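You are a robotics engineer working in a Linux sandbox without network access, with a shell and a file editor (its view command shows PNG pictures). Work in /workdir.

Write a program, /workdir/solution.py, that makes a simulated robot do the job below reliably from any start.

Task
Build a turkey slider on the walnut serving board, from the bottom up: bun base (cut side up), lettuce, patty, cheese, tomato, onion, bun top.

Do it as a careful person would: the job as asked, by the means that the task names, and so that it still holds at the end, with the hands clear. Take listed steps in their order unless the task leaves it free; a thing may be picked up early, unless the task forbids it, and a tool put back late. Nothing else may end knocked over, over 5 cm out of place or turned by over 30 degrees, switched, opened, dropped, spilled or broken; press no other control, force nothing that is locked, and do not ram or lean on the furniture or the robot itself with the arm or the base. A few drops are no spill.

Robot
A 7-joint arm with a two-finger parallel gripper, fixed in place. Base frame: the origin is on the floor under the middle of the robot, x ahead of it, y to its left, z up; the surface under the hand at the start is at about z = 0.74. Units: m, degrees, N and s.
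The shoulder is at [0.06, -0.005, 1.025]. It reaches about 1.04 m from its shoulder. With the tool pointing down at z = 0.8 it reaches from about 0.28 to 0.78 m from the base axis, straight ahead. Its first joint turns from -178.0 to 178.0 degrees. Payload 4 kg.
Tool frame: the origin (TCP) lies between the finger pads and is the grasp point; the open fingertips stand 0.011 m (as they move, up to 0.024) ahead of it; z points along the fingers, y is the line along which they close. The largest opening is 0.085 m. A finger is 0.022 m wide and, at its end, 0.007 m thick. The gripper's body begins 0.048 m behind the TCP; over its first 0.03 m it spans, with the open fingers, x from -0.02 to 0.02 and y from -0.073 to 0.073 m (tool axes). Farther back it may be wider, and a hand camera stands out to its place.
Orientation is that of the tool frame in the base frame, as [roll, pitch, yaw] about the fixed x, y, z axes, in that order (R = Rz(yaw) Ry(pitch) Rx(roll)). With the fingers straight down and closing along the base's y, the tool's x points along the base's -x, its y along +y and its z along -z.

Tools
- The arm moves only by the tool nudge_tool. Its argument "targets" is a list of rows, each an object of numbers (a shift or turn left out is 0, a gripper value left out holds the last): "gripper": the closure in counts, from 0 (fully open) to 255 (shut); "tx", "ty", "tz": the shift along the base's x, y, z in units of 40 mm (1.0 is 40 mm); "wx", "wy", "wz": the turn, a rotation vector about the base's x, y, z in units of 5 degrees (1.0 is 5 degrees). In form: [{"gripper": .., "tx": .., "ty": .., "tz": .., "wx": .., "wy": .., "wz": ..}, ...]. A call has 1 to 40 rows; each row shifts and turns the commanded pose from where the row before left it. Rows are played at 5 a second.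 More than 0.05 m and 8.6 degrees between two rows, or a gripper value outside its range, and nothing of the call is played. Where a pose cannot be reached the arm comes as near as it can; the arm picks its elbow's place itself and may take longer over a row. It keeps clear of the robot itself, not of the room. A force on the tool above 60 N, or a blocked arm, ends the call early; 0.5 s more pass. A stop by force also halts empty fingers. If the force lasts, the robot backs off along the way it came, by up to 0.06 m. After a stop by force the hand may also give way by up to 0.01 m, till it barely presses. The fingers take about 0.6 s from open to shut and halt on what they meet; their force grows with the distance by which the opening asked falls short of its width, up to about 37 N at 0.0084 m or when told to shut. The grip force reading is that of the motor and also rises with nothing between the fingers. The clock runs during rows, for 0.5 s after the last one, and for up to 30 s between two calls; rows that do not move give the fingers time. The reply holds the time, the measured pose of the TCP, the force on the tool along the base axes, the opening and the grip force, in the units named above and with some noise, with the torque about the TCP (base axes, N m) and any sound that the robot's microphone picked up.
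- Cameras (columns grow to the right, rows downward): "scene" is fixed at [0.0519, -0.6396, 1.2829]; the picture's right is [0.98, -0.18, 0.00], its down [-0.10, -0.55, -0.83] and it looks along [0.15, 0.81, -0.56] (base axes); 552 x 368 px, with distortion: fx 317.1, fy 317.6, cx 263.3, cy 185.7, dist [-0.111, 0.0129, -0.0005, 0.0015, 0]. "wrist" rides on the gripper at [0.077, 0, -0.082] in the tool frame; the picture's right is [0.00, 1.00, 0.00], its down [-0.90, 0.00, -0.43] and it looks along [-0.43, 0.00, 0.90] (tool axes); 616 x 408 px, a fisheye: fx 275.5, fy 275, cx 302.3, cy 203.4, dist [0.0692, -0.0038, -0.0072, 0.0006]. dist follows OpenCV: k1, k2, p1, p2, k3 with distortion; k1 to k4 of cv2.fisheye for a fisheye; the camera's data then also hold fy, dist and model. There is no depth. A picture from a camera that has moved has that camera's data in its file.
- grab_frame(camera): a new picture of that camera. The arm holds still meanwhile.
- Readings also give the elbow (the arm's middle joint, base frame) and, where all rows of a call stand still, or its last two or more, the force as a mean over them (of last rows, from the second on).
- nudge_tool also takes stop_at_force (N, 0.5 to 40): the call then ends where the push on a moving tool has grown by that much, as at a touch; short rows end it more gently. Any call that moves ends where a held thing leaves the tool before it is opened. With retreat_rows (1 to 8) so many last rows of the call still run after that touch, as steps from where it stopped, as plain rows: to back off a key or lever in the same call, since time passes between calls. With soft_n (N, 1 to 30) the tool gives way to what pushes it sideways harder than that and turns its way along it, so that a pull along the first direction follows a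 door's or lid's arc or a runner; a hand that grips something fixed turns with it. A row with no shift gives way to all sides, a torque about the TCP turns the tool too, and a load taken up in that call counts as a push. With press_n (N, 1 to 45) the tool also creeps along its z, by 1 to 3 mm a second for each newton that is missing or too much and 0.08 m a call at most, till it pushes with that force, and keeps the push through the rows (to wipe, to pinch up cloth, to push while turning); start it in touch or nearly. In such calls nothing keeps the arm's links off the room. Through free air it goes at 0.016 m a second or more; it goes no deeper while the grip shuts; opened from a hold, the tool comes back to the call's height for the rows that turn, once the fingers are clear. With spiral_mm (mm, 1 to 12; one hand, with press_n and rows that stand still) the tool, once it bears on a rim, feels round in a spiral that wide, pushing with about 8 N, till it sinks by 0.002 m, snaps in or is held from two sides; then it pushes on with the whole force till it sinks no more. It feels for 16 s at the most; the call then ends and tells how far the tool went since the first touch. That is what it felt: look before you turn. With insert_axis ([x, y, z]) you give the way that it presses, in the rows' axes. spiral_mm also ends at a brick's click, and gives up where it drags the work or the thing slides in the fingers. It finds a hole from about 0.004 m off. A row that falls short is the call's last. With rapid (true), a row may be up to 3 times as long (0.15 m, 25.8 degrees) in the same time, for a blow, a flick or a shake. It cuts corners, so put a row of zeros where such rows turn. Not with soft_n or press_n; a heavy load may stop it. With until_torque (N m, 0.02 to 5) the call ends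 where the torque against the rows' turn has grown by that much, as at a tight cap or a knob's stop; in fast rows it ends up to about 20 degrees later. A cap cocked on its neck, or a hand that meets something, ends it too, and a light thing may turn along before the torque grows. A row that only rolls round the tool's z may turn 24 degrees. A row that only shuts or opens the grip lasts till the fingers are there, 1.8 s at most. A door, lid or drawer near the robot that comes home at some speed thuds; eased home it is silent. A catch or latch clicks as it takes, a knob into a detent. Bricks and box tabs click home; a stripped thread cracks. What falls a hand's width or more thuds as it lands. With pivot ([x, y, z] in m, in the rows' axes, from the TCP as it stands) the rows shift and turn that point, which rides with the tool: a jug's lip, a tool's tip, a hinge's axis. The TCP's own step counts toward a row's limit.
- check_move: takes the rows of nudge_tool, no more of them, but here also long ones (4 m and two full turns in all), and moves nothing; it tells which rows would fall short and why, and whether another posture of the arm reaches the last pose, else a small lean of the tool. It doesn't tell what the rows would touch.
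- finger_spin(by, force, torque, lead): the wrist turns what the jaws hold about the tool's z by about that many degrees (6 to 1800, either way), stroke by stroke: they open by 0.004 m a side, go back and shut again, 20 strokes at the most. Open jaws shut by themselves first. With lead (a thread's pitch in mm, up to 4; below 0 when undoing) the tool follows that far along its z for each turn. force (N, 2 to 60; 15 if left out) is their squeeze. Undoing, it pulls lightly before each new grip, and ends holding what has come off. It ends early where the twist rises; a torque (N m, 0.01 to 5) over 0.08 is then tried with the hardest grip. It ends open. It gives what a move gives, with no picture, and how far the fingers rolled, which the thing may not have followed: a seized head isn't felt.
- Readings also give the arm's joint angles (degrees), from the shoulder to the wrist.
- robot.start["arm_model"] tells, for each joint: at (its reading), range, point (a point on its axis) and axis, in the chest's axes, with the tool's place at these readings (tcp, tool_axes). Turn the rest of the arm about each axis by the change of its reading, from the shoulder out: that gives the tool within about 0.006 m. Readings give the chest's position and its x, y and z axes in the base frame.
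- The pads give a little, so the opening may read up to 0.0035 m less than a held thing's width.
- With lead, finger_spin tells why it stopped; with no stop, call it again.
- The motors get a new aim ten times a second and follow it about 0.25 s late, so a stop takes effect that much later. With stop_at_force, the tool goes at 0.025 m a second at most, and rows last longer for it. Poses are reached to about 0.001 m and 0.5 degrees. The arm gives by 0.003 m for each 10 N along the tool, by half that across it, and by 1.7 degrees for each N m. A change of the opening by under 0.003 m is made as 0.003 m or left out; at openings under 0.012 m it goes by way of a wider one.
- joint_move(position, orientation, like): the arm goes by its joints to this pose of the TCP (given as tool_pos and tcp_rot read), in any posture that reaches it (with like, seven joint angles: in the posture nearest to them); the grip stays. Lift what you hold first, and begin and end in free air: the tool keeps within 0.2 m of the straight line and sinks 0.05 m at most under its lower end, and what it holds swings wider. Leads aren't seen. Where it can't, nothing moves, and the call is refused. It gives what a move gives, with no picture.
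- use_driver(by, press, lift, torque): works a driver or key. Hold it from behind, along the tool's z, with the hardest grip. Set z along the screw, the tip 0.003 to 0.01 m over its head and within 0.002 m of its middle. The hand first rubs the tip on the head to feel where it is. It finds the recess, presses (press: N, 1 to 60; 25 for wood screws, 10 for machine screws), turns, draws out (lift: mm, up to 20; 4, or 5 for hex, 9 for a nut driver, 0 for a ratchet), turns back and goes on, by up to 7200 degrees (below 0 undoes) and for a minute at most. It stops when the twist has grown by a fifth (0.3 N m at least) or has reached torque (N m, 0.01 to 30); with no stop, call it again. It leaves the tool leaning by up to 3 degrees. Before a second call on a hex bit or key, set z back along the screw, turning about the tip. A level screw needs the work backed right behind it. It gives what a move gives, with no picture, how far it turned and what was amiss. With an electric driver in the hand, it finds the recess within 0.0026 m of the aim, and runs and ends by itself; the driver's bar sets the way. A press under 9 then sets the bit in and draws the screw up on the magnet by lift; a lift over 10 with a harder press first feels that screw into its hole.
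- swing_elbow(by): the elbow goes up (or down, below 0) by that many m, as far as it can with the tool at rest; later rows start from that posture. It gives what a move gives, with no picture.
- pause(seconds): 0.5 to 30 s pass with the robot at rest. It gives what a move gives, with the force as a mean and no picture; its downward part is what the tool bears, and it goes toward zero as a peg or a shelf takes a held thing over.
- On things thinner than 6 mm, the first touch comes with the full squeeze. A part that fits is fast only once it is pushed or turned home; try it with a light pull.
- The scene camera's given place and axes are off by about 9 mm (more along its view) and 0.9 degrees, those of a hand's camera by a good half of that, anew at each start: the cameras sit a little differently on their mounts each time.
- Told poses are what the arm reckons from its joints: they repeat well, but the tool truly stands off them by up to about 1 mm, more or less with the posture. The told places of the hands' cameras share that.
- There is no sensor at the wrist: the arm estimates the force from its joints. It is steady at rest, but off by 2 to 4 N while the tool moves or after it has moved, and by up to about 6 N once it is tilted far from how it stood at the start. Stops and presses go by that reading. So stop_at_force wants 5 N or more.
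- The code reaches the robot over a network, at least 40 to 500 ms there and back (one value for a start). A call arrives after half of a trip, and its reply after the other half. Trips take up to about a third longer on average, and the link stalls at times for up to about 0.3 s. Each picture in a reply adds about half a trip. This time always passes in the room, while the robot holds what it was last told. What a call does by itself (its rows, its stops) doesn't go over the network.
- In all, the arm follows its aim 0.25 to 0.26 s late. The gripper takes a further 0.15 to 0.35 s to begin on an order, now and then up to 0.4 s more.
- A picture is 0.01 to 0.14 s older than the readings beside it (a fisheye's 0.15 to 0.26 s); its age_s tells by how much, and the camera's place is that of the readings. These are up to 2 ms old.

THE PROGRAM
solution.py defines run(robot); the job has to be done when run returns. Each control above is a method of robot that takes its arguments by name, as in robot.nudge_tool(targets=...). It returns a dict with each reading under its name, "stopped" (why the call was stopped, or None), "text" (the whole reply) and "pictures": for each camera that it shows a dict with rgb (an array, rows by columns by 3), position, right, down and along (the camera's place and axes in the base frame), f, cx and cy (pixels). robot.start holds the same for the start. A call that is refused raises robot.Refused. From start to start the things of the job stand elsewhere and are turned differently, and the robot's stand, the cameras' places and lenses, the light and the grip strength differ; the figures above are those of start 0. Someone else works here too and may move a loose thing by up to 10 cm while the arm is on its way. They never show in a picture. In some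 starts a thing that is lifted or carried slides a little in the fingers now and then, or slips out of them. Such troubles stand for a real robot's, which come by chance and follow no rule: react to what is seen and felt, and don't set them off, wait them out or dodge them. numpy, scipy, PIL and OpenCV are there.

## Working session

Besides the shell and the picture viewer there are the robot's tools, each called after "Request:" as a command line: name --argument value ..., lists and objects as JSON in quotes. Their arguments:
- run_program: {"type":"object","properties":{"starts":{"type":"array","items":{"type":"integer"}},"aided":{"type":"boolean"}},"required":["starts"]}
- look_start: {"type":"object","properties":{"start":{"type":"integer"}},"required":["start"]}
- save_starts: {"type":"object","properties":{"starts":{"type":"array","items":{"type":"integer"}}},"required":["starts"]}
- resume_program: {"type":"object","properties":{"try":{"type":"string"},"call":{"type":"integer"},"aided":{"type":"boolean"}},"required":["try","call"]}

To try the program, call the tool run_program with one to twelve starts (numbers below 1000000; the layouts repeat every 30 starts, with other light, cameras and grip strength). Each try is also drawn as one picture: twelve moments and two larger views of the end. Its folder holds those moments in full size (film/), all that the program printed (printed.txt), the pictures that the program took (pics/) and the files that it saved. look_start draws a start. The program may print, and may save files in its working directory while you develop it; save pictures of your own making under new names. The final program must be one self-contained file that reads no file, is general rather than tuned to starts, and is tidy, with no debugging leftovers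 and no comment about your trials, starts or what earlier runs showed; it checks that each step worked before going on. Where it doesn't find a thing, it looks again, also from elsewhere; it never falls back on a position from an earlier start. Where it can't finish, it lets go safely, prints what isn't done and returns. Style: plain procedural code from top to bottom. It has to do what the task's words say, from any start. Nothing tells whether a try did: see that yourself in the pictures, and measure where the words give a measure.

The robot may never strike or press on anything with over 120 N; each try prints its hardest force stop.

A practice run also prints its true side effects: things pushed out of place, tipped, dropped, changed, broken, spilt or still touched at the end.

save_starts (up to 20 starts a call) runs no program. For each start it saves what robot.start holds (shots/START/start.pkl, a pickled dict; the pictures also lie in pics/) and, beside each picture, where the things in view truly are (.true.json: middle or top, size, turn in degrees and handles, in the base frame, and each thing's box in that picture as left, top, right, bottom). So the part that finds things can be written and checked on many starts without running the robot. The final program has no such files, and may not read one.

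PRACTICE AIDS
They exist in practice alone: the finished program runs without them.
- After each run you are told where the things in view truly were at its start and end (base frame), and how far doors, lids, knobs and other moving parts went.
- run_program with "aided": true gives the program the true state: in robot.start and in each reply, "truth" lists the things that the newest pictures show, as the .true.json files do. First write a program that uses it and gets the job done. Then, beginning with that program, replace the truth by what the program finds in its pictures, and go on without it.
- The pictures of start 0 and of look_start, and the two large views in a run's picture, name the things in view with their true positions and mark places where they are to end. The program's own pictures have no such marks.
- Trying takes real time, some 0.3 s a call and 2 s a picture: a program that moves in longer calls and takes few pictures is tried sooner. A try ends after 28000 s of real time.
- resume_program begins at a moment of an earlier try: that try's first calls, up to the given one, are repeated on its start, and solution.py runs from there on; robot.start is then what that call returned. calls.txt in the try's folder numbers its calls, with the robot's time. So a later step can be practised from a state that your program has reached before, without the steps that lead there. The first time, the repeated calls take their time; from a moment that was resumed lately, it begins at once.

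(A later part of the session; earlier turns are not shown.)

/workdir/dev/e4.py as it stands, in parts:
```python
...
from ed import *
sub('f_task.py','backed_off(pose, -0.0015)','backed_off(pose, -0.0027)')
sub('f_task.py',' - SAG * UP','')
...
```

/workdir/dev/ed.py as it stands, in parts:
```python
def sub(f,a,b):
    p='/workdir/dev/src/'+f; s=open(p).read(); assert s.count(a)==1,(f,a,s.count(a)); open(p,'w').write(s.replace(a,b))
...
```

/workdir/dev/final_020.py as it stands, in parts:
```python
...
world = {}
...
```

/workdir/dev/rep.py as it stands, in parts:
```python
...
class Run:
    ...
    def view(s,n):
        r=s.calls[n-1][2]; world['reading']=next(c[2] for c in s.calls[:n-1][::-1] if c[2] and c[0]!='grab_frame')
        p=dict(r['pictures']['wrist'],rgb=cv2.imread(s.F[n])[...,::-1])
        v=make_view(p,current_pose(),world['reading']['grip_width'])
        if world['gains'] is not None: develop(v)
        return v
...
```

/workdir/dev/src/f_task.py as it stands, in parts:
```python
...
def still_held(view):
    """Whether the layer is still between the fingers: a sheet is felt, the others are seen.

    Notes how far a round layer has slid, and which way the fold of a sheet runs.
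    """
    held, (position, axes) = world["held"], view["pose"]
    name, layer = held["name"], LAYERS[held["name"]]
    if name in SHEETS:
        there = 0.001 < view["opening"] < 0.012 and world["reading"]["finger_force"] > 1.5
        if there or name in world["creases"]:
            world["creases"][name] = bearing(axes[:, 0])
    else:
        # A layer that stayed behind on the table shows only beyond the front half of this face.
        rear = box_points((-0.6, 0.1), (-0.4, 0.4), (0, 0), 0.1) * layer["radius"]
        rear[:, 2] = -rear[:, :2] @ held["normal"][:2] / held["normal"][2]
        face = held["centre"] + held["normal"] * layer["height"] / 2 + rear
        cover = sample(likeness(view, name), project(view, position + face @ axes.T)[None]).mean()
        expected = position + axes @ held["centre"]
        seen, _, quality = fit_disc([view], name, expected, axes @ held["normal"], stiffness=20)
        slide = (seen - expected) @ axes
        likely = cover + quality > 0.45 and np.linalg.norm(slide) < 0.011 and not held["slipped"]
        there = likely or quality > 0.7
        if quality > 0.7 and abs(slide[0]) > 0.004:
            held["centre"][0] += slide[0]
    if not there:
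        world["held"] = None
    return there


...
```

View /workdir/dev/s.png

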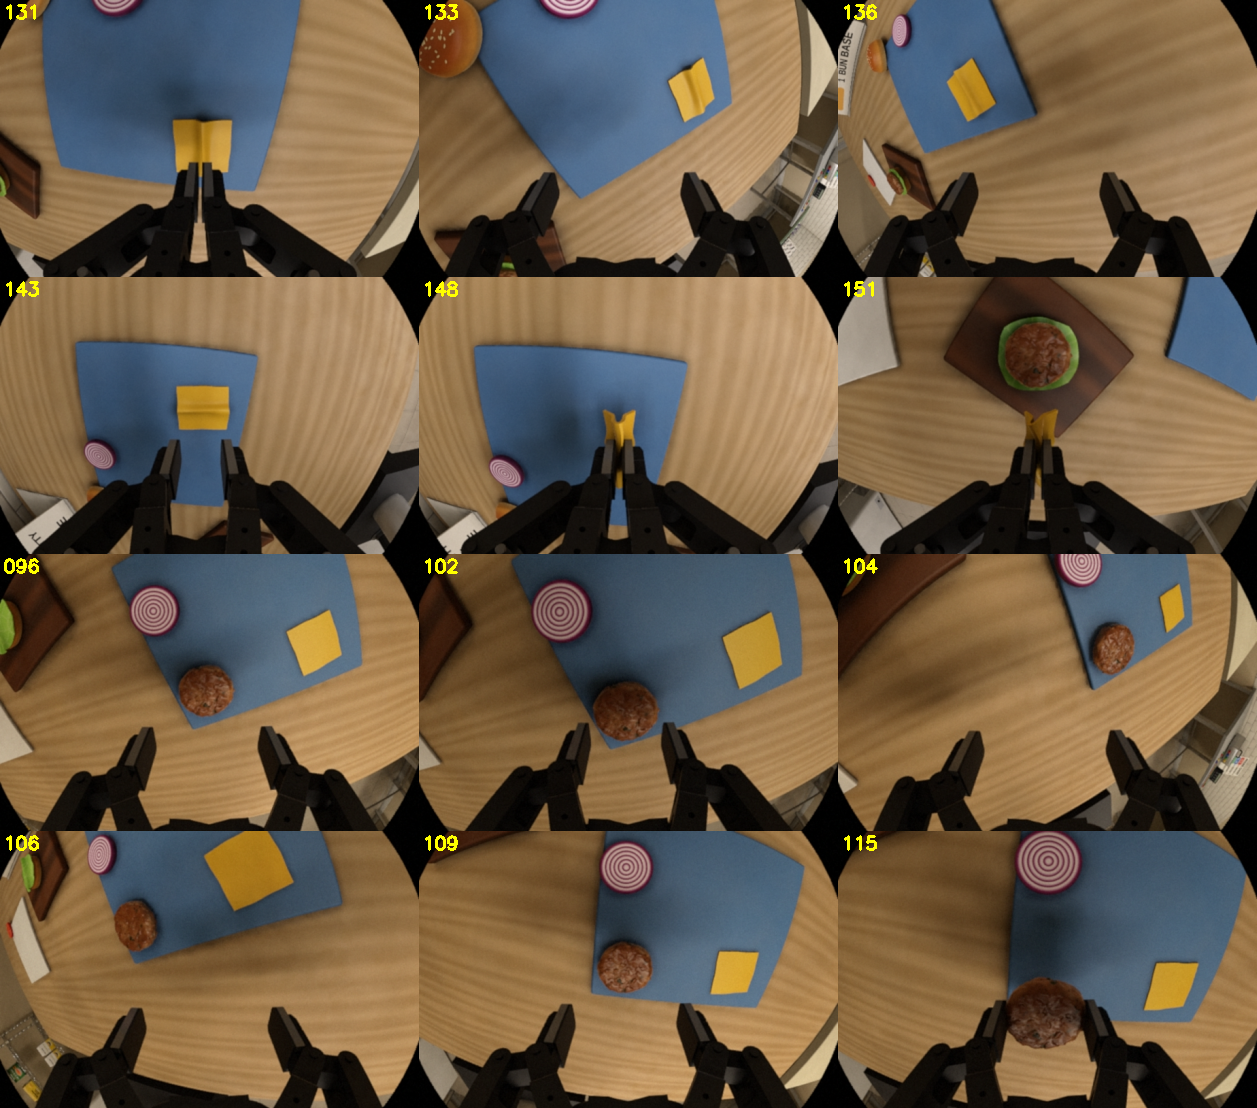

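Request:
run_program --starts '[1001,237,220,225]' --aided true

```text
start 1001: the program ran to its end; ended at 379 s after 185 calls; force stops 0; side effects: none; picture: runs/023_start1001/film.png
truly, at the start (base frame, m): bun base middle [0.665, -0.063, 0.749]; lettuce leaf middle [0.548, 0.254, 0.75], its own corners [[0.523, 0.283, 0.751], [0.523, 0.227, 0.751], [0.573, 0.226, 0.751], [0.575, 0.282, 0.751]], 100% lying open; fried turkey patty middle [0.424, -0.161, 0.747]; cheese slice middle [0.488, -0.358, 0.75], its own corners [[0.471, -0.324, 0.75], [0.454, -0.375, 0.75], [0.505, -0.393, 0.75], [0.523, -0.341, 0.75]], 100% lying open; tomato slice middle [0.721, 0.04, 0.745]; red onion slice middle [0.695, -0.271, 0.751]; bun top middle [0.588, -0.236, 0.761]; walnut serving board middle [0.514, -0.011, 0.748], turned -172.0 degrees; prep board middle [0.555, -0.336, 0.744], turned -117.0 degrees
truly, at the end (base frame, m): bun base middle [0.515, -0.011, 0.765]; lettuce leaf middle [0.514, -0.014, 0.774], its own corners [[0.491, 0.017, 0.775], [0.486, -0.038, 0.776], [0.536, -0.043, 0.775], [0.542, 0.012, 0.776]], 100% lying open; fried turkey patty middle [0.515, -0.013, 0.781]; cheese slice middle [0.514, -0.012, 0.789], its own corners [[0.488, 0.015, 0.787], [0.487, -0.037, 0.787], [0.541, -0.038, 0.787], [0.542, 0.015, 0.787]], 100% lying open; tomato slice middle [0.515, -0.012, 0.798]; bun top middle [0.514, -0.013, 0.823]; walnut serving board middle [0.514, -0.011, 0.748], turned -172.0 degrees; prep board middle [0.558, -0.337, 0.744], turned -118.0 degrees; prep board middle [0.601, 0.212, 0.744], turned -81.0 degrees; recipe card middle [0.883, -0.032, 0.873], turned -93.0 degrees
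The slider is built.

start 237: the program ran to its end; ended at 389 s after 185 calls; force stops 0; side effects: none; picture: runs/023_start237/film.png
truly, at the start (base frame, m): bun base middle [0.59, 0.195, 0.758]; lettuce leaf middle [0.527, 0.321, 0.75], its own corners [[0.497, 0.345, 0.751], [0.506, 0.29, 0.751], [0.555, 0.297, 0.751], [0.549, 0.353, 0.751]], 100% lying open; fried turkey patty middle [0.705, 0.051, 0.747]; cheese slice middle [0.498, -0.36, 0.75], its own corners [[0.461, -0.354, 0.75], [0.493, -0.397, 0.75], [0.536, -0.365, 0.75], [0.504, -0.321, 0.75]], 100% lying open; tomato slice middle [0.667, 0.27, 0.753]; red onion slice middle [0.653, -0.059, 0.744]; bun top middle [0.655, -0.295, 0.757]; walnut serving board middle [0.466, -0.028, 0.748], turned -158.0 degrees; prep board middle [0.585, 0.287, 0.744], turned -72.0 degrees
truly, at the end (base frame, m): bun base middle [0.465, -0.028, 0.765]; lettuce leaf middle [0.465, -0.027, 0.774], its own corners [[0.442, 0.003, 0.775], [0.439, -0.052, 0.776], [0.488, -0.056, 0.778], [0.493, -0.001, 0.776]], 100% lying open; fried turkey patty middle [0.466, -0.026, 0.781]; cheese slice middle [0.466, -0.027, 0.791], its own corners [[0.436, -0.049, 0.789], [0.489, -0.055, 0.789], [0.496, -0.006, 0.79], [0.442, 0.002, 0.79]], 100% lying open; tomato slice middle [0.464, -0.026, 0.8]; bun top middle [0.465, -0.026, 0.825]; walnut serving board middle [0.466, -0.028, 0.748], turned -158.0 degrees; prep board middle [0.585, 0.287, 0.744], turned -72.0 degrees; prep board middle [0.518, -0.292, 0.744], turned -61.0 degrees
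The slider is built.

start 220: the program ran to its end; ended at 359 s after 185 calls; force stops 0; side effects: none; picture: runs/023_start220/film.png
truly, at the start (base frame, m): bun base middle [0.387, 0.222, 0.749]; lettuce leaf middle [0.547, 0.376, 0.75], its own corners [[0.532, 0.411, 0.751], [0.514, 0.358, 0.751], [0.562, 0.342, 0.751], [0.581, 0.394, 0.751]], 100% lying open; fried turkey patty middle [0.363, -0.174, 0.747]; cheese slice middle [0.501, -0.248, 0.75], its own corners [[0.472, -0.223, 0.75], [0.476, -0.277, 0.75], [0.53, -0.273, 0.75], [0.526, -0.218, 0.75]], 100% lying open; tomato slice middle [0.658, 0.216, 0.753]; red onion slice middle [0.741, -0.31, 0.744]; bun top middle [0.689, 0.071, 0.752]; walnut serving board middle [0.505, 0.063, 0.748], turned -39.0 degrees; prep board middle [0.553, -0.201, 0.744], turned -93.0 degrees; prep board middle [0.584, 0.319, 0.744], turned -99.0 degrees
truly, at the end (base frame, m): bun base middle [0.504, 0.064, 0.765]; lettuce leaf middle [0.502, 0.07, 0.775], its own corners [[0.524, 0.1, 0.778], [0.47, 0.087, 0.777], [0.481, 0.04, 0.777], [0.534, 0.052, 0.779]], 100% lying open; fried turkey patty middle [0.502, 0.069, 0.781]; cheese slice middle [0.503, 0.062, 0.792], its own corners [[0.472, 0.083, 0.795], [0.481, 0.033, 0.789], [0.533, 0.041, 0.793], [0.526, 0.092, 0.795]], 100% lying open; tomato slice middle [0.504, 0.063, 0.799]; bun top middle [0.506, 0.064, 0.824]; walnut serving board middle [0.505, 0.063, 0.748], turned -39.0 degrees; prep board middle [0.553, -0.201, 0.744], turned -93.0 degrees; prep board middle [0.584, 0.319, 0.744], turned -99.0 degrees; recipe card middle [0.891, 0.067, 0.873], turned -90.0 degrees
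The slider is built.

start 225: the program ran to its end; ended at 375 s after 185 calls; force stops 0; side effects: none; picture: runs/023_start225/film.png
truly, at the start (base frame, m): bun base middle [0.729, 0.08, 0.749]; lettuce leaf middle [0.614, 0.485, 0.75], its own corners [[0.6, 0.521, 0.751], [0.581, 0.468, 0.751], [0.628, 0.45, 0.751], [0.649, 0.502, 0.751]], 100% lying open; fried turkey patty middle [0.507, -0.063, 0.756]; cheese slice middle [0.522, -0.184, 0.75], its own corners [[0.487, -0.17, 0.75], [0.508, -0.219, 0.75], [0.558, -0.198, 0.75], [0.536, -0.148, 0.75]], 100% lying open; tomato slice middle [0.723, 0.179, 0.745]; red onion slice middle [0.669, 0.31, 0.753]; bun top middle [0.766, -0.093, 0.752]; walnut serving board middle [0.531, 0.166, 0.748], turned -130.0 degrees; prep board middle [0.557, -0.122, 0.744], turned -74.0 degrees
truly, at the end (base frame, m): bun base middle [0.532, 0.166, 0.765]; lettuce leaf middle [0.531, 0.168, 0.774], its own corners [[0.554, 0.199, 0.776], [0.5, 0.186, 0.777], [0.509, 0.138, 0.775], [0.564, 0.148, 0.774]], 100% lying open; fried turkey patty middle [0.532, 0.166, 0.781]; cheese slice middle [0.531, 0.168, 0.791], its own corners [[0.514, 0.135, 0.789], [0.564, 0.153, 0.789], [0.548, 0.2, 0.796], [0.496, 0.184, 0.793]], 100% lying open; tomato slice middle [0.532, 0.167, 0.799]; bun top middle [0.533, 0.163, 0.823]; walnut serving board middle [0.531, 0.166, 0.748], turned -130.0 degrees; prep board middle [0.649, 0.427, 0.744], turned -101.0 degrees; prep board middle [0.557, -0.122, 0.744], turned -74.0 degrees
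The slider is built.
```

```bash
cd /workdir && sed -n 104,112p runs/022_start1001/calls.txt && sed -n 76,84p runs/022_start5005/calls.txt && cat > solution.py <<'EOF'
def run(robot):
    print({k: v for k, v in robot.start.items() if k in ("stopped", "grip_width", "finger_force", "tool_pos")})
    r = robot.pause(seconds=1)
    print({k: v for k, v in r.items() if k in ("stopped", "grip_width", "finger_force", "tool_pos")})
EOF
python3 dev/sheetstat.py 023 019 017
```

```text
104 214.6 s nudge_tool
105 219.2 s nudge_tool
106 220.7 s nudge_tool
107 220.8 s grab_frame
108 223.9 s nudge_tool
109 224.0 s grab_frame
110 229.2 s nudge_tool
111 231.0 s nudge_tool
112 233.0 s nudge_tool
76 164.8 s grab_frame
77 168.6 s nudge_tool
78 170.7 s nudge_tool
79 172.4 s nudge_tool
80 174.7 s nudge_tool
81 174.9 s grab_frame
82 177.8 s nudge_tool
83 178.0 s grab_frame
84 181.3 s nudge_tool
cheese  h 0 o 0 mid0 17/39  p0  w3.9 F 3.2 held 0.6 off [-1 -1  6] -> d 0.0 ridge  9 open 0.99 share 
cheese  h 0 o 0 mid0 17/41  p0  w3.9 F 3.2 held 0.58 off [-3  0  6] -> d 2.2 ridge 10 open 0.97 share 
cheese  h 0 o 0 mid0 17/43  p0  w4.7 F 3.8 held 0.44 off [-1  1  4] -> d 1.4 ridge 11 open 0.95 share 
cheese  h 0 o 0 mid0 17/44  p0  w4.4 F 5.2 held 0.4 off [-1 -2  4] -> d 2.0 ridge 12 open 0.93 share 
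cheese  h 0 o 0 mid0 17/45  p0  w4.6 F 3.6 held 0.41 off [-2  0  3] -> d 2.2 ridge 13 open 0.91 share 
cheese  h 0 o 0 mid0 17/47  p0  w4.3 F 3.4 held 0.62 off [-2  0  6] -> d 1.4 ridge  9 open 0.99 share 
cheese  h 0 o 0 mid0 17/48  p0  w3.5 F34.5 held 0.48 off [0 2 5] -> d 2.0 ridge 10 open 0.98 share 
cheese  h 0 o 0 mid0 17/49  p0  w3.9 F 6.6 held 0.35 off [1 1 3] -> d 2.2 ridge 11 open 0.93 share 
cheese  h 0 o 0 mid0 17/50  p0  w4.4 F 7.1 held 0.51 off [0 1 5] -> d 2.2 ridge 12 open 0.97 share 
cheese  h 0 o 0 mid0 17/51  p0  w2.7 F 0.0 held 1.0 off [ 0  0 39] LOST
cheese  h 0 o 0 mid0 17/51  p0  w4.5 F 3.9 held 0.47 off [1 0 1] -> d 0.0 ridge 12 open 0.91 share 
cheese  h 0 o 0 mid0 17/52  p0  w4.3 F 4.3 held 0.4 off [-1  0  3] -> d 1.0 ridge 12 open 0.9 share 
cheese  h 0 o 0 mid0 17/53  p0  w3.5 F34.9 held 0.25 off [ 1  0 -3] -> d 2.2 ridge 14 open 0.89 share 
cheese  h 0 o 0 mid0 17/53  p0  w4.1 F12.8 held 0.26 off [ 2  0 -3] -> d 3.6 ridge 14 open 0.87 share 
cheese  h 0 o 0 mid0 17/53  p0  w4.3 F 2.7 held 0.28 off [ 0  0 -4] -> d 2.2 ridge 14 open 0.87 share 
cheese  h 0 o 0 mid0 17/53  p0  w4.3 F 3.0 held 0.28 off [ 1  0 -4] -> d 4.1 ridge 14 open 0.85 share 
cheese  h 0 o 0 mid0 17/53  p0  w4.3 F 3.8 held 0.28 off [ 1  0 -4] -> d 2.8 ridge 14 open 0.88 share 
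cheese  h 0 o 0 mid0 17/53  p0  w4.3 F 3.9 held 0.27 off [ 2  1 -4] -> d 3.6 ridge 14 open 0.87 share 
cheese  h 0 o 0 mid0 17/53  p0  w4.3 F 3.9 held 0.29 off [ 1  0 -4] -> d 3.2 ridge 14 open 0.87 share 
cheese  h 0 o 0 mid0 17/53  p0  w4.3 F 4.0 held 0.28 off [ 1  0 -3] -> d 3.2 ridge 14 open 0.87 share 
cheese  h 0 o 0 mid0 17/53  p0  w4.3 F 4.3 held 0.42 off [0 0 4] -> d 3.6 ridge 12 open 0.92 share 
cheese  h 0 o 0 mid0 17/53  p0  w4.3 F 4.4 held 0.28 off [ 1  0 -4] -> d 2.2 ridge 14 open 0.89 share 
cheese  h 0 o 0 mid0 17/53  p0  w4.3 F 4.4 held 0.34 off [ 2  1 -1] -> d 2.2 ridge 12 open 0.94 share 
cheese  h 0 o 0 mid0 17/53  p0  w4.3 F 4.9 held 0.28 off [ 1  0 -4] -> d 2.2 ridge 14 open 0.91 share 
cheese  h 0 o 0 mid0 17/53  p0  w4.3 F 5.1 held 0.28 off [ 2  0 -4] -> d 3.0 ridge 14 open 0.81 share 
cheese  h 0 o 0 mid0 17/53  p0  w4.3 F 5.5 held 0.27 off [ 1  0 -4] -> d 3.2 ridge 14 open 0.83 share 
cheese  h 0 o 0 mid0 17/53  p0  w4.3 F 6.3 held 0.27 off [ 2  1 -3] -> d 3.2 ridge 13 open 0.9 share 
cheese  h 0 o 0 mid0 19/34  p0  w4.7 F 3.4 held 0.43 off [0 0 1] -> d 1.4 ridge 12 open 0.91 share 
cheese  h 0 o 0 mid0 19/35  p0  w4.1 F 6.1 held 0.39 off [-1  0  3] -> d 1.0 ridge 12 open 0.91 share 
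cheese  h 0 o 0 mid0 19/36  p0  w4.4 F 4.1 held 0.36 off [0 0 3] -> d 2.8 ridge 14 open 0.84 share 
cheese  h 0 o 0 mid0 19/37  p0  w3.1 F12.7 held 0.56 off [-2  0  7] -> d 1.4 ridge  8 open 0.99 share 
cheese  h 0 o 0 mid0 19/46  p0  w4.6 F 5.7 held 0.41 off [-2  1  2] -> d 1.4 ridge 12 open 0.9 share 
cheese  h 0 o 0 mid0 19/53  p0  w5.2 F 7.2 held 0.47 off [0 1 4] -> d 1.4 ridge  8 open 0.98 share 
cheese  h 0 o 0 mid0 19/54  p0  w4.3 F 4.2 held 0.46 off [0 0 4] -> d 7.1 ridge 14 open 0.88 share 
cheese  h 0 o 0 mid0 19/55  p0  w4.4 F 6.0 held 0.41 off [-1  0  3] -> d 0.0 ridge 12 open 0.89 share 
cheese  h 0 o 0 mid0 19/56  p0  w3.9 F15.2 held 0.43 off [-1  1  3] -> d 0.0 ridge 12 open 0.89 share 
cheese  h 0 o 0 mid0 19/57  p0  w3.6 F 0.0 held 1.0 off [-1  0 38] LOST
cheese  h 0 o 0 mid0 19/57  p0  w4.4 F 4.0 held 0.41 off [0 1 2] -> d 1.0 ridge 14 open 0.9 share 
cheese  h 0 o 0 mid0 19/58  p0  w4.1 F 2.6 held 0.58 off [-2  0  6] -> d 5.0 ridge 15 open 0.92 share 
cheese  h 0 o 0 mid0 19/59  p0  w4.9 F 3.7 held 0.4 off [0 1 3] -> d 1.0 ridge 11 open 0.95 share 
cheese  h 0 o 0 mid0 23/1001 p0  w3.0 F11.8 held 0.55 off [-1  0  8] -> d 1.0 ridge  8 open 1.0 share 
cheese  h 0 o 0 mid0 23/220 p0  w4.4 F 5.2 held 0.4 off [-1  1  3] -> d 1.0 ridge 12 open 0.91 share 
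cheese  h 0 o 0 mid0 23/225 p0  w4.3 F 2.9 held 0.38 off [-1  0  3] -> d 1.4 ridge 12 open 0.91 share 
cheese  h 0 o 0 mid0 23/237 p0  w4.4 F 3.2 held 0.43 off [-1  0  5] -> d 1.0 ridge 11 open 0.94 share 
lettuce h 0 o 0 mid0 17/39  p0  w2.9 F 4.4 held 0.55 off [-1  4 10] -> d 9.1 ridge 11 open 1.0 share 
lettuce h 0 o 0 mid0 17/41  p0  w2.8 F 3.5 held 0.7 off [-1  0  6] -> d 0.0 ridge 12 open 0.96 share 
lettuce h 0 o 0 mid0 17/43  p0  w3.1 F 2.9 held 0.45 off [-1  0  0] -> d 2.0 ridge 15 open 0.85 share 
lettuce h 0 o 0 mid0 17/44  p0  w2.9 F 8.1 held 0.76 off [ 0 -1  3] -> d 3.2 ridge 10 open 0.96 share 
lettuce h 0 o 0 mid0 17/45  p6  w2.7 F 3.8 held 0.62 off [1 0 3] -> d 0.0 ridge 14 open 0.95 share 
lettuce h 0 o 0 mid0 17/47  p0  w2.9 F 3.5 held 0.62 off [-1  0  7] -> d 1.0 ridge 10 open 0.97 share 
lettuce h 0 o 0 mid0 17/48  p0  w2.7 F 4.7 held 0.71 off [0 0 5] -> d 1.0 ridge 12 open 0.98 share 
lettuce h 0 o 0 mid0 17/49  p0  w2.8 F 7.5 held 0.62 off [1 1 7] -> d 1.0 ridge 10 open 1.0 share 
lettuce h 0 o 0 mid0 17/50  p0  w2.7 F 3.7 held 0.62 off [ 0 -1  7] -> d 0.0 ridge 10 open 0.97 share 
lettuce h 0 o 0 mid0 17/51  p0  w2.7 F 9.7 held 0.47 off [0 0 1] -> d 0.0 ridge 15 open 0.86 share 
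lettuce h 0 o 0 mid0 17/52  p0  w3.1 F 4.0 held 0.46 off [0 0 2] -> d 0.0 ridge 15 open 0.83 share 
lettuce h 0 o 0 mid0 17/53  p0  w2.9 F 4.7 held 0.67 off [1 0 5] -> d 2.2 ridge 13 open 0.95 share 
lettuce h 0 o 0 mid0 19/34  p15 w2.7 F 4.9 held 0.55 off [ 1 -1  2] -> d 2.0 ridge 19 open 0.86 share 
lettuce h 0 o 0 mid0 19/35  p0  w2.8 F 7.4 held 0.47 off [-1  0  2] -> d 1.4 ridge 15 open 0.84 share 
lettuce h 0 o 0 mid0 19/36  p0  w2.9 F 6.4 held 0.62 off [0 1 6] -> d 1.4 ridge 10 open 1.0 share 
lettuce h 0 o 0 mid0 19/37  p3  w2.8 F10.3 held 0.48 off [0 1 3] -> d 1.0 ridge 17 open 0.79 share 
lettuce h 0 o 0 mid0 19/46  p18 w2.7 F 7.0 held 0.53 off [ 0 -1  2] -> d 6.3 ridge 21 open 0.82 share 
lettuce h 0 o 0 mid0 19/53  p0  w2.9 F 5.6 held 0.68 off [2 0 6] -> d 1.0 ridge 12 open 0.96 share 
lettuce h 0 o 0 mid0 19/54  p0  w2.7 F16.7 held 0.64 off [-2  0  3] -> d 1.0 ridge 15 open 0.96 share 
lettuce h 0 o 0 mid0 19/55  p0  w2.4 F19.5 held 0.66 off [-1  0  7] -> d 1.0 ridge 10 open 1.0 share 
lettuce h 0 o 0 mid0 19/56  p0  w2.9 F14.3 held 0.43 off [0 1 0] -> d 0.0 ridge 15 open 0.84 share 
lettuce h 0 o 0 mid0 19/57  p0  w2.8 F 4.8 held 0.69 off [1 0 6] -> d 1.4 ridge 14 open 0.94 share 
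lettuce h 0 o 0 mid0 19/58  p0  w3.0 F 4.2 held 0.7 off [-1  0  6] -> d 1.0 ridge 12 open 0.98 share 
lettuce h 0 o 0 mid0 19/59  p0  w3.2 F 3.3 held 0.47 off [ 1 -1  1] -> d 1.4 ridge 14 open 0.88 share 
lettuce h 0 o 0 mid0 23/1001 p0  w2.3 F19.0 held 0.66 off [0 0 7] -> d 1.4 ridge 10 open 0.96 share 
lettuce h 0 o 0 mid0 23/220 p0  w3.2 F 3.8 held 0.46 off [0 1 0] -> d 1.4 ridge 15 open 0.83 share 
lettuce h 0 o 0 mid0 23/225 p6  w3.2 F 3.1 held 0.6 off [-1  0  4] -> d 1.4 ridge 14 open 0.98 share 
lettuce h 0 o 0 mid0 23/237 p0  w2.8 F 3.1 held 0.6 off [0 0 6] -> d 1.0 ridge 11 open 1.0 share 
```

Request:
resume_program --try "022_start1001" --call 108

```text
start 1001: the program ran to its end; ended at 226 s after 1 calls; force stops 0; side effects: none; picture: runs/024_start1001/film.png
truly, at the start (base frame, m): bun base middle [0.665, -0.063, 0.749]; lettuce leaf middle [0.548, 0.254, 0.75], its own corners [[0.523, 0.283, 0.751], [0.523, 0.227, 0.751], [0.573, 0.226, 0.751], [0.575, 0.282, 0.751]], 100% lying open; fried turkey patty middle [0.424, -0.161, 0.747]; cheese slice middle [0.488, -0.358, 0.75], its own corners [[0.471, -0.324, 0.75], [0.454, -0.375, 0.75], [0.505, -0.393, 0.75], [0.523, -0.341, 0.75]], 100% lying open; tomato slice middle [0.721, 0.04, 0.745]; red onion slice middle [0.695, -0.271, 0.751]; bun top middle [0.588, -0.236, 0.761]; walnut serving board middle [0.514, -0.011, 0.748], turned -172.0 degrees; prep board middle [0.555, -0.336, 0.744], turned -117.0 degrees
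truly, at the end (base frame, m): bun base middle [0.514, -0.012, 0.765]; lettuce leaf middle [0.514, -0.013, 0.774], its own corners [[0.49, 0.017, 0.774], [0.488, -0.038, 0.777], [0.537, -0.041, 0.776], [0.541, 0.013, 0.777]], 100% lying open; fried turkey patty middle [0.514, -0.012, 0.782]; cheese slice middle [0.478, -0.246, 0.75], its own corners [[0.457, -0.218, 0.741], [0.449, -0.266, 0.741], [0.501, -0.274, 0.752], [0.508, -0.227, 0.752]], 94% lying open; tomato slice middle [0.721, 0.04, 0.745]; red onion slice middle [0.695, -0.271, 0.751]; bun top middle [0.588, -0.236, 0.761]; walnut serving board middle [0.514, -0.011, 0.748], turned -172.0 degrees; prep board middle [0.555, -0.336, 0.744], turned -117.0 degrees; recipe card middle [0.883, -0.032, 0.873], turned -93.0 degrees
{'stopped': 'stopped in row 13: the held thing left the tool; the commanded pose is now the measured one', 'tool_pos': [0.4748, -0.2127, 0.832], 'grip_width': 0.011, 'finger_force': 2.4}
{'stopped': None, 'tool_pos': [0.4748, -0.2129, 0.8321], 'grip_width': 0.0023, 'finger_force': 0.2}
```

Request:
resume_program --try "022_start5005" --call 80

```text
start 5005: the program ran to its end; ended at 176 s after 1 calls; force stops 0; side effects: none; picture: runs/025_start5005/film.png
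truly, at the start (base frame, m): bun base middle [0.47, 0.023, 0.749]; lettuce leaf middle [0.535, 0.364, 0.75], its own corners [[0.512, 0.395, 0.751], [0.507, 0.339, 0.751], [0.556, 0.334, 0.751], [0.564, 0.389, 0.751]], 100% lying open; fried turkey patty middle [0.511, -0.146, 0.756]; cheese slice middle [0.527, -0.274, 0.75], its own corners [[0.494, -0.253, 0.75], [0.506, -0.306, 0.75], [0.559, -0.294, 0.75], [0.547, -0.241, 0.75]], 100% lying open; tomato slice middle [0.666, 0.423, 0.753]; red onion slice middle [0.603, -0.125, 0.753]; bun top middle [0.741, -0.184, 0.752]; walnut serving board middle [0.676, 0.059, 0.748], turned -77.0 degrees; prep board middle [0.572, -0.22, 0.744], turned -85.0 degrees
truly, at the end (base frame, m): bun base middle [0.676, 0.058, 0.765]; lettuce leaf middle [0.677, 0.059, 0.775], its own corners [[0.648, 0.08, 0.774], [0.654, 0.034, 0.774], [0.704, 0.038, 0.774], [0.7, 0.085, 0.773]], 97% lying open; fried turkey patty middle [0.508, -0.145, 0.756]; cheese slice middle [0.527, -0.274, 0.75], its own corners [[0.494, -0.254, 0.75], [0.506, -0.306, 0.75], [0.559, -0.294, 0.75], [0.547, -0.241, 0.75]], 100% lying open; tomato slice middle [0.667, 0.423, 0.753]; red onion slice middle [0.603, -0.125, 0.753]; bun top middle [0.741, -0.184, 0.752]; walnut serving board middle [0.676, 0.059, 0.748], turned -77.0 degrees; prep board middle [0.572, -0.22, 0.744], turned -85.0 degrees
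{'stopped': None, 'tool_pos': [0.5109, -0.1458, 0.8107], 'grip_width': 0.0512, 'finger_force': 0.0}
{'stopped': None, 'tool_pos': [0.511, -0.1458, 0.8107], 'grip_width': 0.0512, 'finger_force': 0.0}
```

```bash
cd /workdir && cp dev/final_020.py solution.py && cp -r dev/src dev/src_020 && python3 - <<'EOF'
import sys; sys.path.insert(0,'dev')
from ed import *
sub('f_task.py' if False else 'dev/src/f_task.py' if False else 'f_task.py', '''        there = 0.001 < view["opening"] < 0.012 and world["reading"]["finger_force"] > 1.5
''','''        there = (0.001 < view["opening"] < 0.008 and world["reading"]["finger_force"] > 1.5
                 and not held["slipped"])
''')
EOF
cat dev/ed.py; grep -n "0.008 and" dev/src/f_task.py
cat > dev/seq.py <<'EOF'
# seq.py run...: lettuce laid (2 views), seen over the patty, patty laid (2 views), seen over the cheese
import sys,glob,os,cv2,numpy as np
rows=[]
for run in sys.argv[1:]:
    fs=sorted(glob.glob('/workdir/runs/%s/pics/*_wrist.png'%run),key=lambda f:int(os.path.basename(f).split('_')[0]))
    ims=[]
    for i in (23,24,29,30,31,36):
        im=cv2.imread(fs[i]); h=cv2.cvtColor(im,cv2.COLOR_BGR2HSV); m=(h[...,0]>32)&(h[...,0]<58)&(h[...,1]>90); m[260:]=0
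        y,x=np.nonzero(m); cx,cy=(int(np.median(x)),int(np.median(y))) if len(x) else (300,150)
        s=90 if i in(29,36) else 65; p=cv2.copyMakeBorder(im,100,100,100,100,0)
        c=cv2.resize(p[cy+100-s:cy+100+s,cx+100-s:cx+100+s],(210,210),interpolation=cv2.INTER_CUBIC); cv2.putText(c,run[9:]+' '+os.path.basename(fs[i])[:3],(3,14),0,0.5,(0,255,255),1); ims.append(c)
    rows.append(np.hstack(ims))
cv2.imwrite('/workdir/dev/s.png',np.vstack(rows))
EOF
python3 dev/seq.py 022_start237 020_start220 021_start225 020_start212 020_start210
```

```text
def sub(f,a,b):
    p='/workdir/dev/src/'+f; s=open(p).read(); assert s.count(a)==1,(f,a,s.count(a)); open(p,'w').write(s.replace(a,b))
def repl(f,start,end,new):
    p='/workdir/dev/src/'+f; s=open(p).read(); a=s.index(start); b=s.index(end,a+1) if end else len(s); open(p,'w').write(s[:a]+new+s[b:])
219:        there = (0.001 < view["opening"] < 0.008 and world["reading"]["finger_force"] > 1.5
```

View /workdir/dev/s.png

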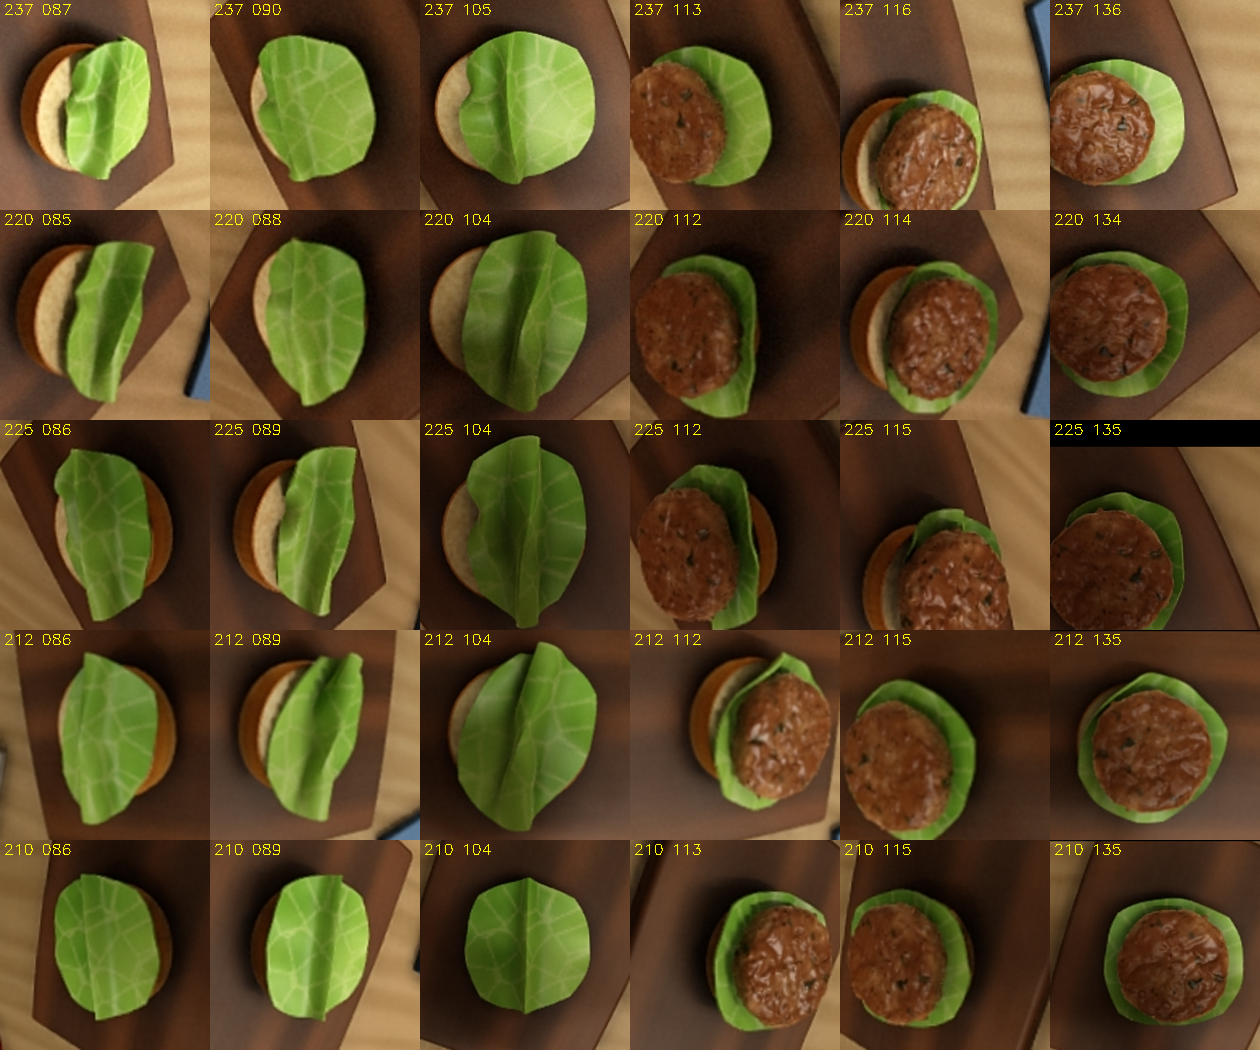

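```bash
cd /workdir && cat > dev/t30.py <<'EOF'
import re,glob,numpy as np
for name in ('lettuce','cheese'):
    out=[]
    for d in sorted(glob.glob('runs/01[79]_start*')+glob.glob('runs/023_*')):
        L=open(d+'/log.txt').read().split('\n'); base=None; after=False
        for l in L:
            m=re.search(r'measure bun base -> True \{centre:(\[.*?\]).*TRUE (\[.*?\])',l)
            if m: base=np.array(eval(m.group(1))); tb=np.array(eval(m.group(2)))
            if '< set_down' in l: after=True
            m=re.search(r'measure (.*?) -> True \{centre:(\[.*?\]).*TRUE (\[.*?\])',l)
            if m:
                if m.group(1)==name and after:
                    c,t=np.array(eval(m.group(2))),np.array(eval(m.group(3)))
                    out.append('%s m%.1f t%.1f'%(d.split('start')[1],np.hypot(*(c-base)[:2])*1e3,np.hypot(*(t-tb)[:2])*1e3))
                after=False
    print(name,' | '.join(out))
EOF
python3 dev/t30.py; awk '/> deliver/{c++} c>=1 && c<=2' runs/019_start57/log.txt | grep -v "spot\|PIC" | cut -c1-210 | head -75
```

```text
lettuce 39 m8.5 t9.1 | 41 m0.5 t0.0 | 43 m2.2 t2.0 | 44 m2.0 t3.2 | 45 m1.0 t0.0 | 47 m0.2 t1.0 | 48 m1.0 t1.0 | 49 m1.1 t1.0 | 50 m0.6 t0.0 | 51 m0.6 t0.0 | 52 m0.4 t0.0 | 53 m1.1 t2.2 | 34 m0.9 t2.0 | 35 m0.7 t1.4 | 36 m1.5 t1.4 | 37 m1.3 t1.0 | 46 m5.8 t6.3 | 53 m0.4 t1.0 | 54 m1.2 t1.0 | 55 m1.0 t1.0 | 56 m1.2 t0.0 | 57 m0.6 t1.4 | 58 m0.6 t1.0 | 59 m0.3 t1.4 | 1001 m1.5 t1.4 | 220 m1.6 t1.4 | 225 m1.3 t1.4 | 237 m0.9 t1.0
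cheese 39 m0.8 t0.0 | 41 m1.8 t2.2 | 43 m1.9 t1.4 | 44 m2.7 t2.0 | 45 m2.6 t2.2 | 47 m2.2 t1.4 | 48 m2.1 t2.0 | 49 m1.4 t2.2 | 50 m2.6 t2.2 | 51 m0.2 t0.0 | 52 m2.5 t1.0 | 53 m3.3 t3.6 | 53 m1.5 t2.2 | 53 m1.9 t3.2 | 53 m2.7 t3.6 | 53 m1.7 t2.2 | 53 m1.3 t2.2 | 53 m2.3 t3.0 | 53 m2.5 t3.2 | 53 m1.5 t3.2 | 53 m2.0 t3.6 | 53 m3.0 t4.1 | 53 m1.8 t2.2 | 53 m2.1 t3.2 | 53 m1.1 t2.2 | 53 m2.4 t2.8 | 34 m0.7 t1.4 | 35 m2.2 t1.0 | 36 m3.1 t2.8 | 37 m1.1 t1.4 | 46 m1.8 t1.4 | 53 m2.5 t1.4 | 54 m6.3 t7.1 | 55 m1.3 t0.0 | 56 m1.5 t0.0 | 57 m2.2 t1.0 | 58 m5.3 t5.0 | 59 m1.3 t1.0 | 1001 m1.2 t1.0 | 220 m2.1 t1.0 | 225 m1.5 t1.4 | 237 m0.7 t1.0
> deliver
  #34 nudge t83 [0.4178, -0.0254, 0.9221] [-179.8, 0.1, -2.9] F [0.1, 1.4, -0.6] w 0.0524 0.1 e1.43 
  = fit_disc bun base -> ([0.4193, -0.0254, 0.9085] [0.0198, -0.0156, 0.9997] 0.5455) 
  = still_held -> True {name:bun base pitch:0 normal:[0.0, 0.0, -1.0] centre:[0.0, 0.0, 0.0137] slipped:False} TRUE [0.418, -0.026, 0.907] top 0.917  TRUEOFF [0.0003, 0.0006, 0.0014]
  = find_board walnut board -> {centre:[0.4651, -0.0278, 0.756] yaw:21.97} 
  = note_board walnut board -> False 
  = stack_is_there -> True 
  > set_down
    #36 nudge t86 [0.4653, -0.0273, 0.814] [-179.8, 0.1, -3.4] F [0.4, -0.2, 1.2] w 0.0524 0.6 e1.38 
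    #37 nudge t88 [0.4655, -0.0283, 0.7909] [179.7, 0.1, -3.5] F [1.1, 1.4, 0.9] w 0.0524 0.4 e1.37 
    #38 nudge t90 [0.4648, -0.0273, 0.779] [179.9, 0.0, -3.1] F [1.0, -0.1, 0.6] w 0.0524 0.3 e1.36 
    #39 nudge t92 [0.4648, -0.0274, 0.779] [179.9, -0.1, -3.1] F [1.0, 0.1, 0.7] w 0.0692 0.1 e1.36 
    #40 nudge t94 [0.4654, -0.028, 0.8384] [179.9, -0.1, -3.1] F [0.5, 0.2, -1.5] w 0.0692 0.0 e1.39 
  < set_down -> True 
< deliver -> True 
> examine bun base
  #41 nudge t97 [0.4145, -0.1383, 0.8374] [-157.6, 0.0, -3.3] F [1.6, 1.6, -0.7] w 0.0852 0.0 e1.37 
  #43 nudge t101 [0.4272, 0.0884, 0.838] [157.6, 0.1, -3.2] F [0.9, -0.1, 1.0] w 0.0852 0.1 e1.37 
  = fit_disc bun base -> ([0.4675, -0.0259, 0.7578] [0.4276, 0.1704, 0.8878] 1) 
  = measure bun base -> True {centre:[0.4675, -0.0259, 0.7578] normal:[0.4276, 0.1704, 0.8878]} TRUE [0.468, -0.026, 0.758] top 0.778 
< examine bun base -> (view view) 
= lies_in_place bun base -> False 
> pick bun base
  = plan_grasp bun base -> None 
< pick bun base -> False 
> examine bun base
  #45 nudge t103 [0.4289, 0.0889, 0.8307] [158.3, 0.2, -3.2] F [0.8, 1.7, 0.0] w 0.0852 0.0 e1.37 
  #47 nudge t107 [0.4174, -0.1366, 0.831] [-158.1, -0.5, -2.7] F [0.3, 1.2, -0.6] w 0.0852 0.0 e1.37 
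  = fit_disc bun base -> ([0.4675, -0.026, 0.7578] [0.4232, 0.1738, 0.8892] 1) 
  = measure bun base -> True {centre:[0.4675, -0.026, 0.7578] normal:[0.4232, 0.1738, 0.8892]} TRUE [0.468, -0.026, 0.758] top 0.778 
< examine bun base -> (view view) 
= lies_in_place bun base -> False 
> pick bun base
  = plan_grasp bun base -> None 
< pick bun base -> False 
> examine bun base
  #49 nudge t109 [0.4172, -0.1369, 0.8307] [-157.9, 0.4, -3.1] F [-1.7, 0.5, 0.5] w 0.0852 0.0 e1.37 
  #51 nudge t113 [0.4291, 0.0898, 0.8309] [157.8, 0.0, -2.8] F [2.4, -0.4, -0.5] w 0.0852 0.0 e1.37 
  = fit_disc bun base -> ([0.4678, -0.0258, 0.758] [0.4249, 0.1697, 0.8892] 1) 
  = measure bun base -> True {centre:[0.4678, -0.0258, 0.758] normal:[0.4249, 0.1697, 0.8892]} TRUE [0.468, -0.026, 0.758] top 0.778 
< examine bun base -> (view view) 
= lies_in_place bun base -> False 
> pick bun base
  = plan_grasp bun base -> (16.85 27) 
  #53 nudge t117 [0.4697, -0.0217, 0.8498] [177.6, 0.2, 17.1] F [0.1, 2.6, -0.9] w 0.0752 0.0 e1.40 
  = is_there bun base -> True 
  = fit_disc bun base -> ([0.4678, -0.0258, 0.7581] [0.4249, 0.169, 0.8893] 1) 
  = measure bun base -> True {centre:[0.4678, -0.0258, 0.7581] normal:[0.4249, 0.169, 0.8893]} TRUE [0.468, -0.026, 0.758] top 0.778 
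  #55 nudge t121 [0.4706, -0.0242, 0.7874] [177.9, -0.2, 17.5] F [1.1, 2.6, -0.6] w 0.0752 0.0 e1.37 
  #56 nudge t123 [0.4693, -0.0244, 0.7721] [178.0, 0.5, 17.5] F [-0.1, 0.4, 1.4] w 0.0752 0.0 e1.36 
  #57 nudge t125 [0.4694, -0.0244, 0.7723] [178.0, 0.5, 17.5] F [0.0, 0.4, 1.6] w 0.0524 0.6 e1.36 
  #58 nudge t127 [0.4703, -0.0246, 0.8152] [177.6, 0.2, 17.5] F [0.0, 0.8, -0.2] w 0.0524 0.0 e1.38 
  = fit_disc bun base -> ([0.4686, -0.0259, 0.798] [0.4354, 0.1702, 0.884] 0.5641) 
  = still_held -> True {name:bun base pitch:27 normal:[0.454, -0.0, -0.891] centre:[-0.0027, -0.0, 0.0171] slipped:False} TRUE [0.468, -0.026, 0.798] top 0.817  TRUEOFF [0.0001, -0.0001, 0.0001]
< pick bun base -> True 
> deliver
  #60 nudge t132 [0.3285, 0.0312, 0.9671] [-179.9, -27.2, -23.4] F [3.0, 0.3, -3.0] w 0.0524 0.6 e1.44 
  = fit_disc bun base -> ([0.3339, 0.0278, 0.9505] [0.0036, -0.0015, 1.0] 0.7692) 
  = still_held -> True {name:bun base pitch:27 normal:[0.454, -0.0, -0.891] centre:[-0.0027, -0.0, 0.0171] slipped:False} TRUE [0.334, 0.029, 0.95] top 0.96  TRUEOFF [0.0001, -0.0001, 0.0008]
  = find_board walnut board -> {centre:[0.3852, -0.0768, 0.756] yaw:21.23} 
  = note_board walnut board -> True 
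  #62 nudge t136 [0.3499, 0.0352, 0.8831] [-179.6, -26.9, -72.5] F [0.0, 1.3, 2.3] w 0.0524 0.2 e1.43 
  = fit_disc bun base -> ([0.3511, 0.0289, 0.8665] [-0.0011, -0.0141, 0.9999] 0.8205) 
  = still_held -> True {name:bun base pitch:27 normal:[0.454, -0.0, -0.891] centre:[-0.0027, -0.0, 0.0171] slipped:False} TRUE [0.352, 0.03, 0.866] top 0.876  TRUEOFF [-0.0001, -0.0003, 0.0007]
  = find_board walnut board -> {centre:[0.3851, -0.0772, 0.756] yaw:21.77} 
  = note_board walnut board -> False 
  = stack_is_there -> True 
  > set_down
    #64 nudge t139 [0.3838, -0.0718, 0.8154] [179.7, -27.1, -72.7] F [1.1, 2.2, -1.1] w 0.0524 0.8 e1.39 
    #65 nudge t141 [0.3834, -0.0724, 0.7936] [179.7, -27.0, -72.2] F [1.1, 0.4, 0.0] w 0.0524 0.0 e1.37 
    #66 nudge t143 [0.3827, -0.072, 0.7814] [-179.6, -27.2, -72.6] F [2.8, 0.0, 1.7] w 0.0524 0.3 e1.35 
    #67 nudge t145 [0.3831, -0.0723, 0.7814] [-179.6, -27.2, -72.6] F [2.3, 0.6, 0.7] w 0.0692 0.1 e1.35 
    #68 nudge t148 [0.3836, -0.0719, 0.8413] [-179.8, -26.8, -72.5] F [0.8, -0.1, -1.9] w 0.0692 0.0 e1.41 
  < set_down -> True 
< deliver -> True 
```

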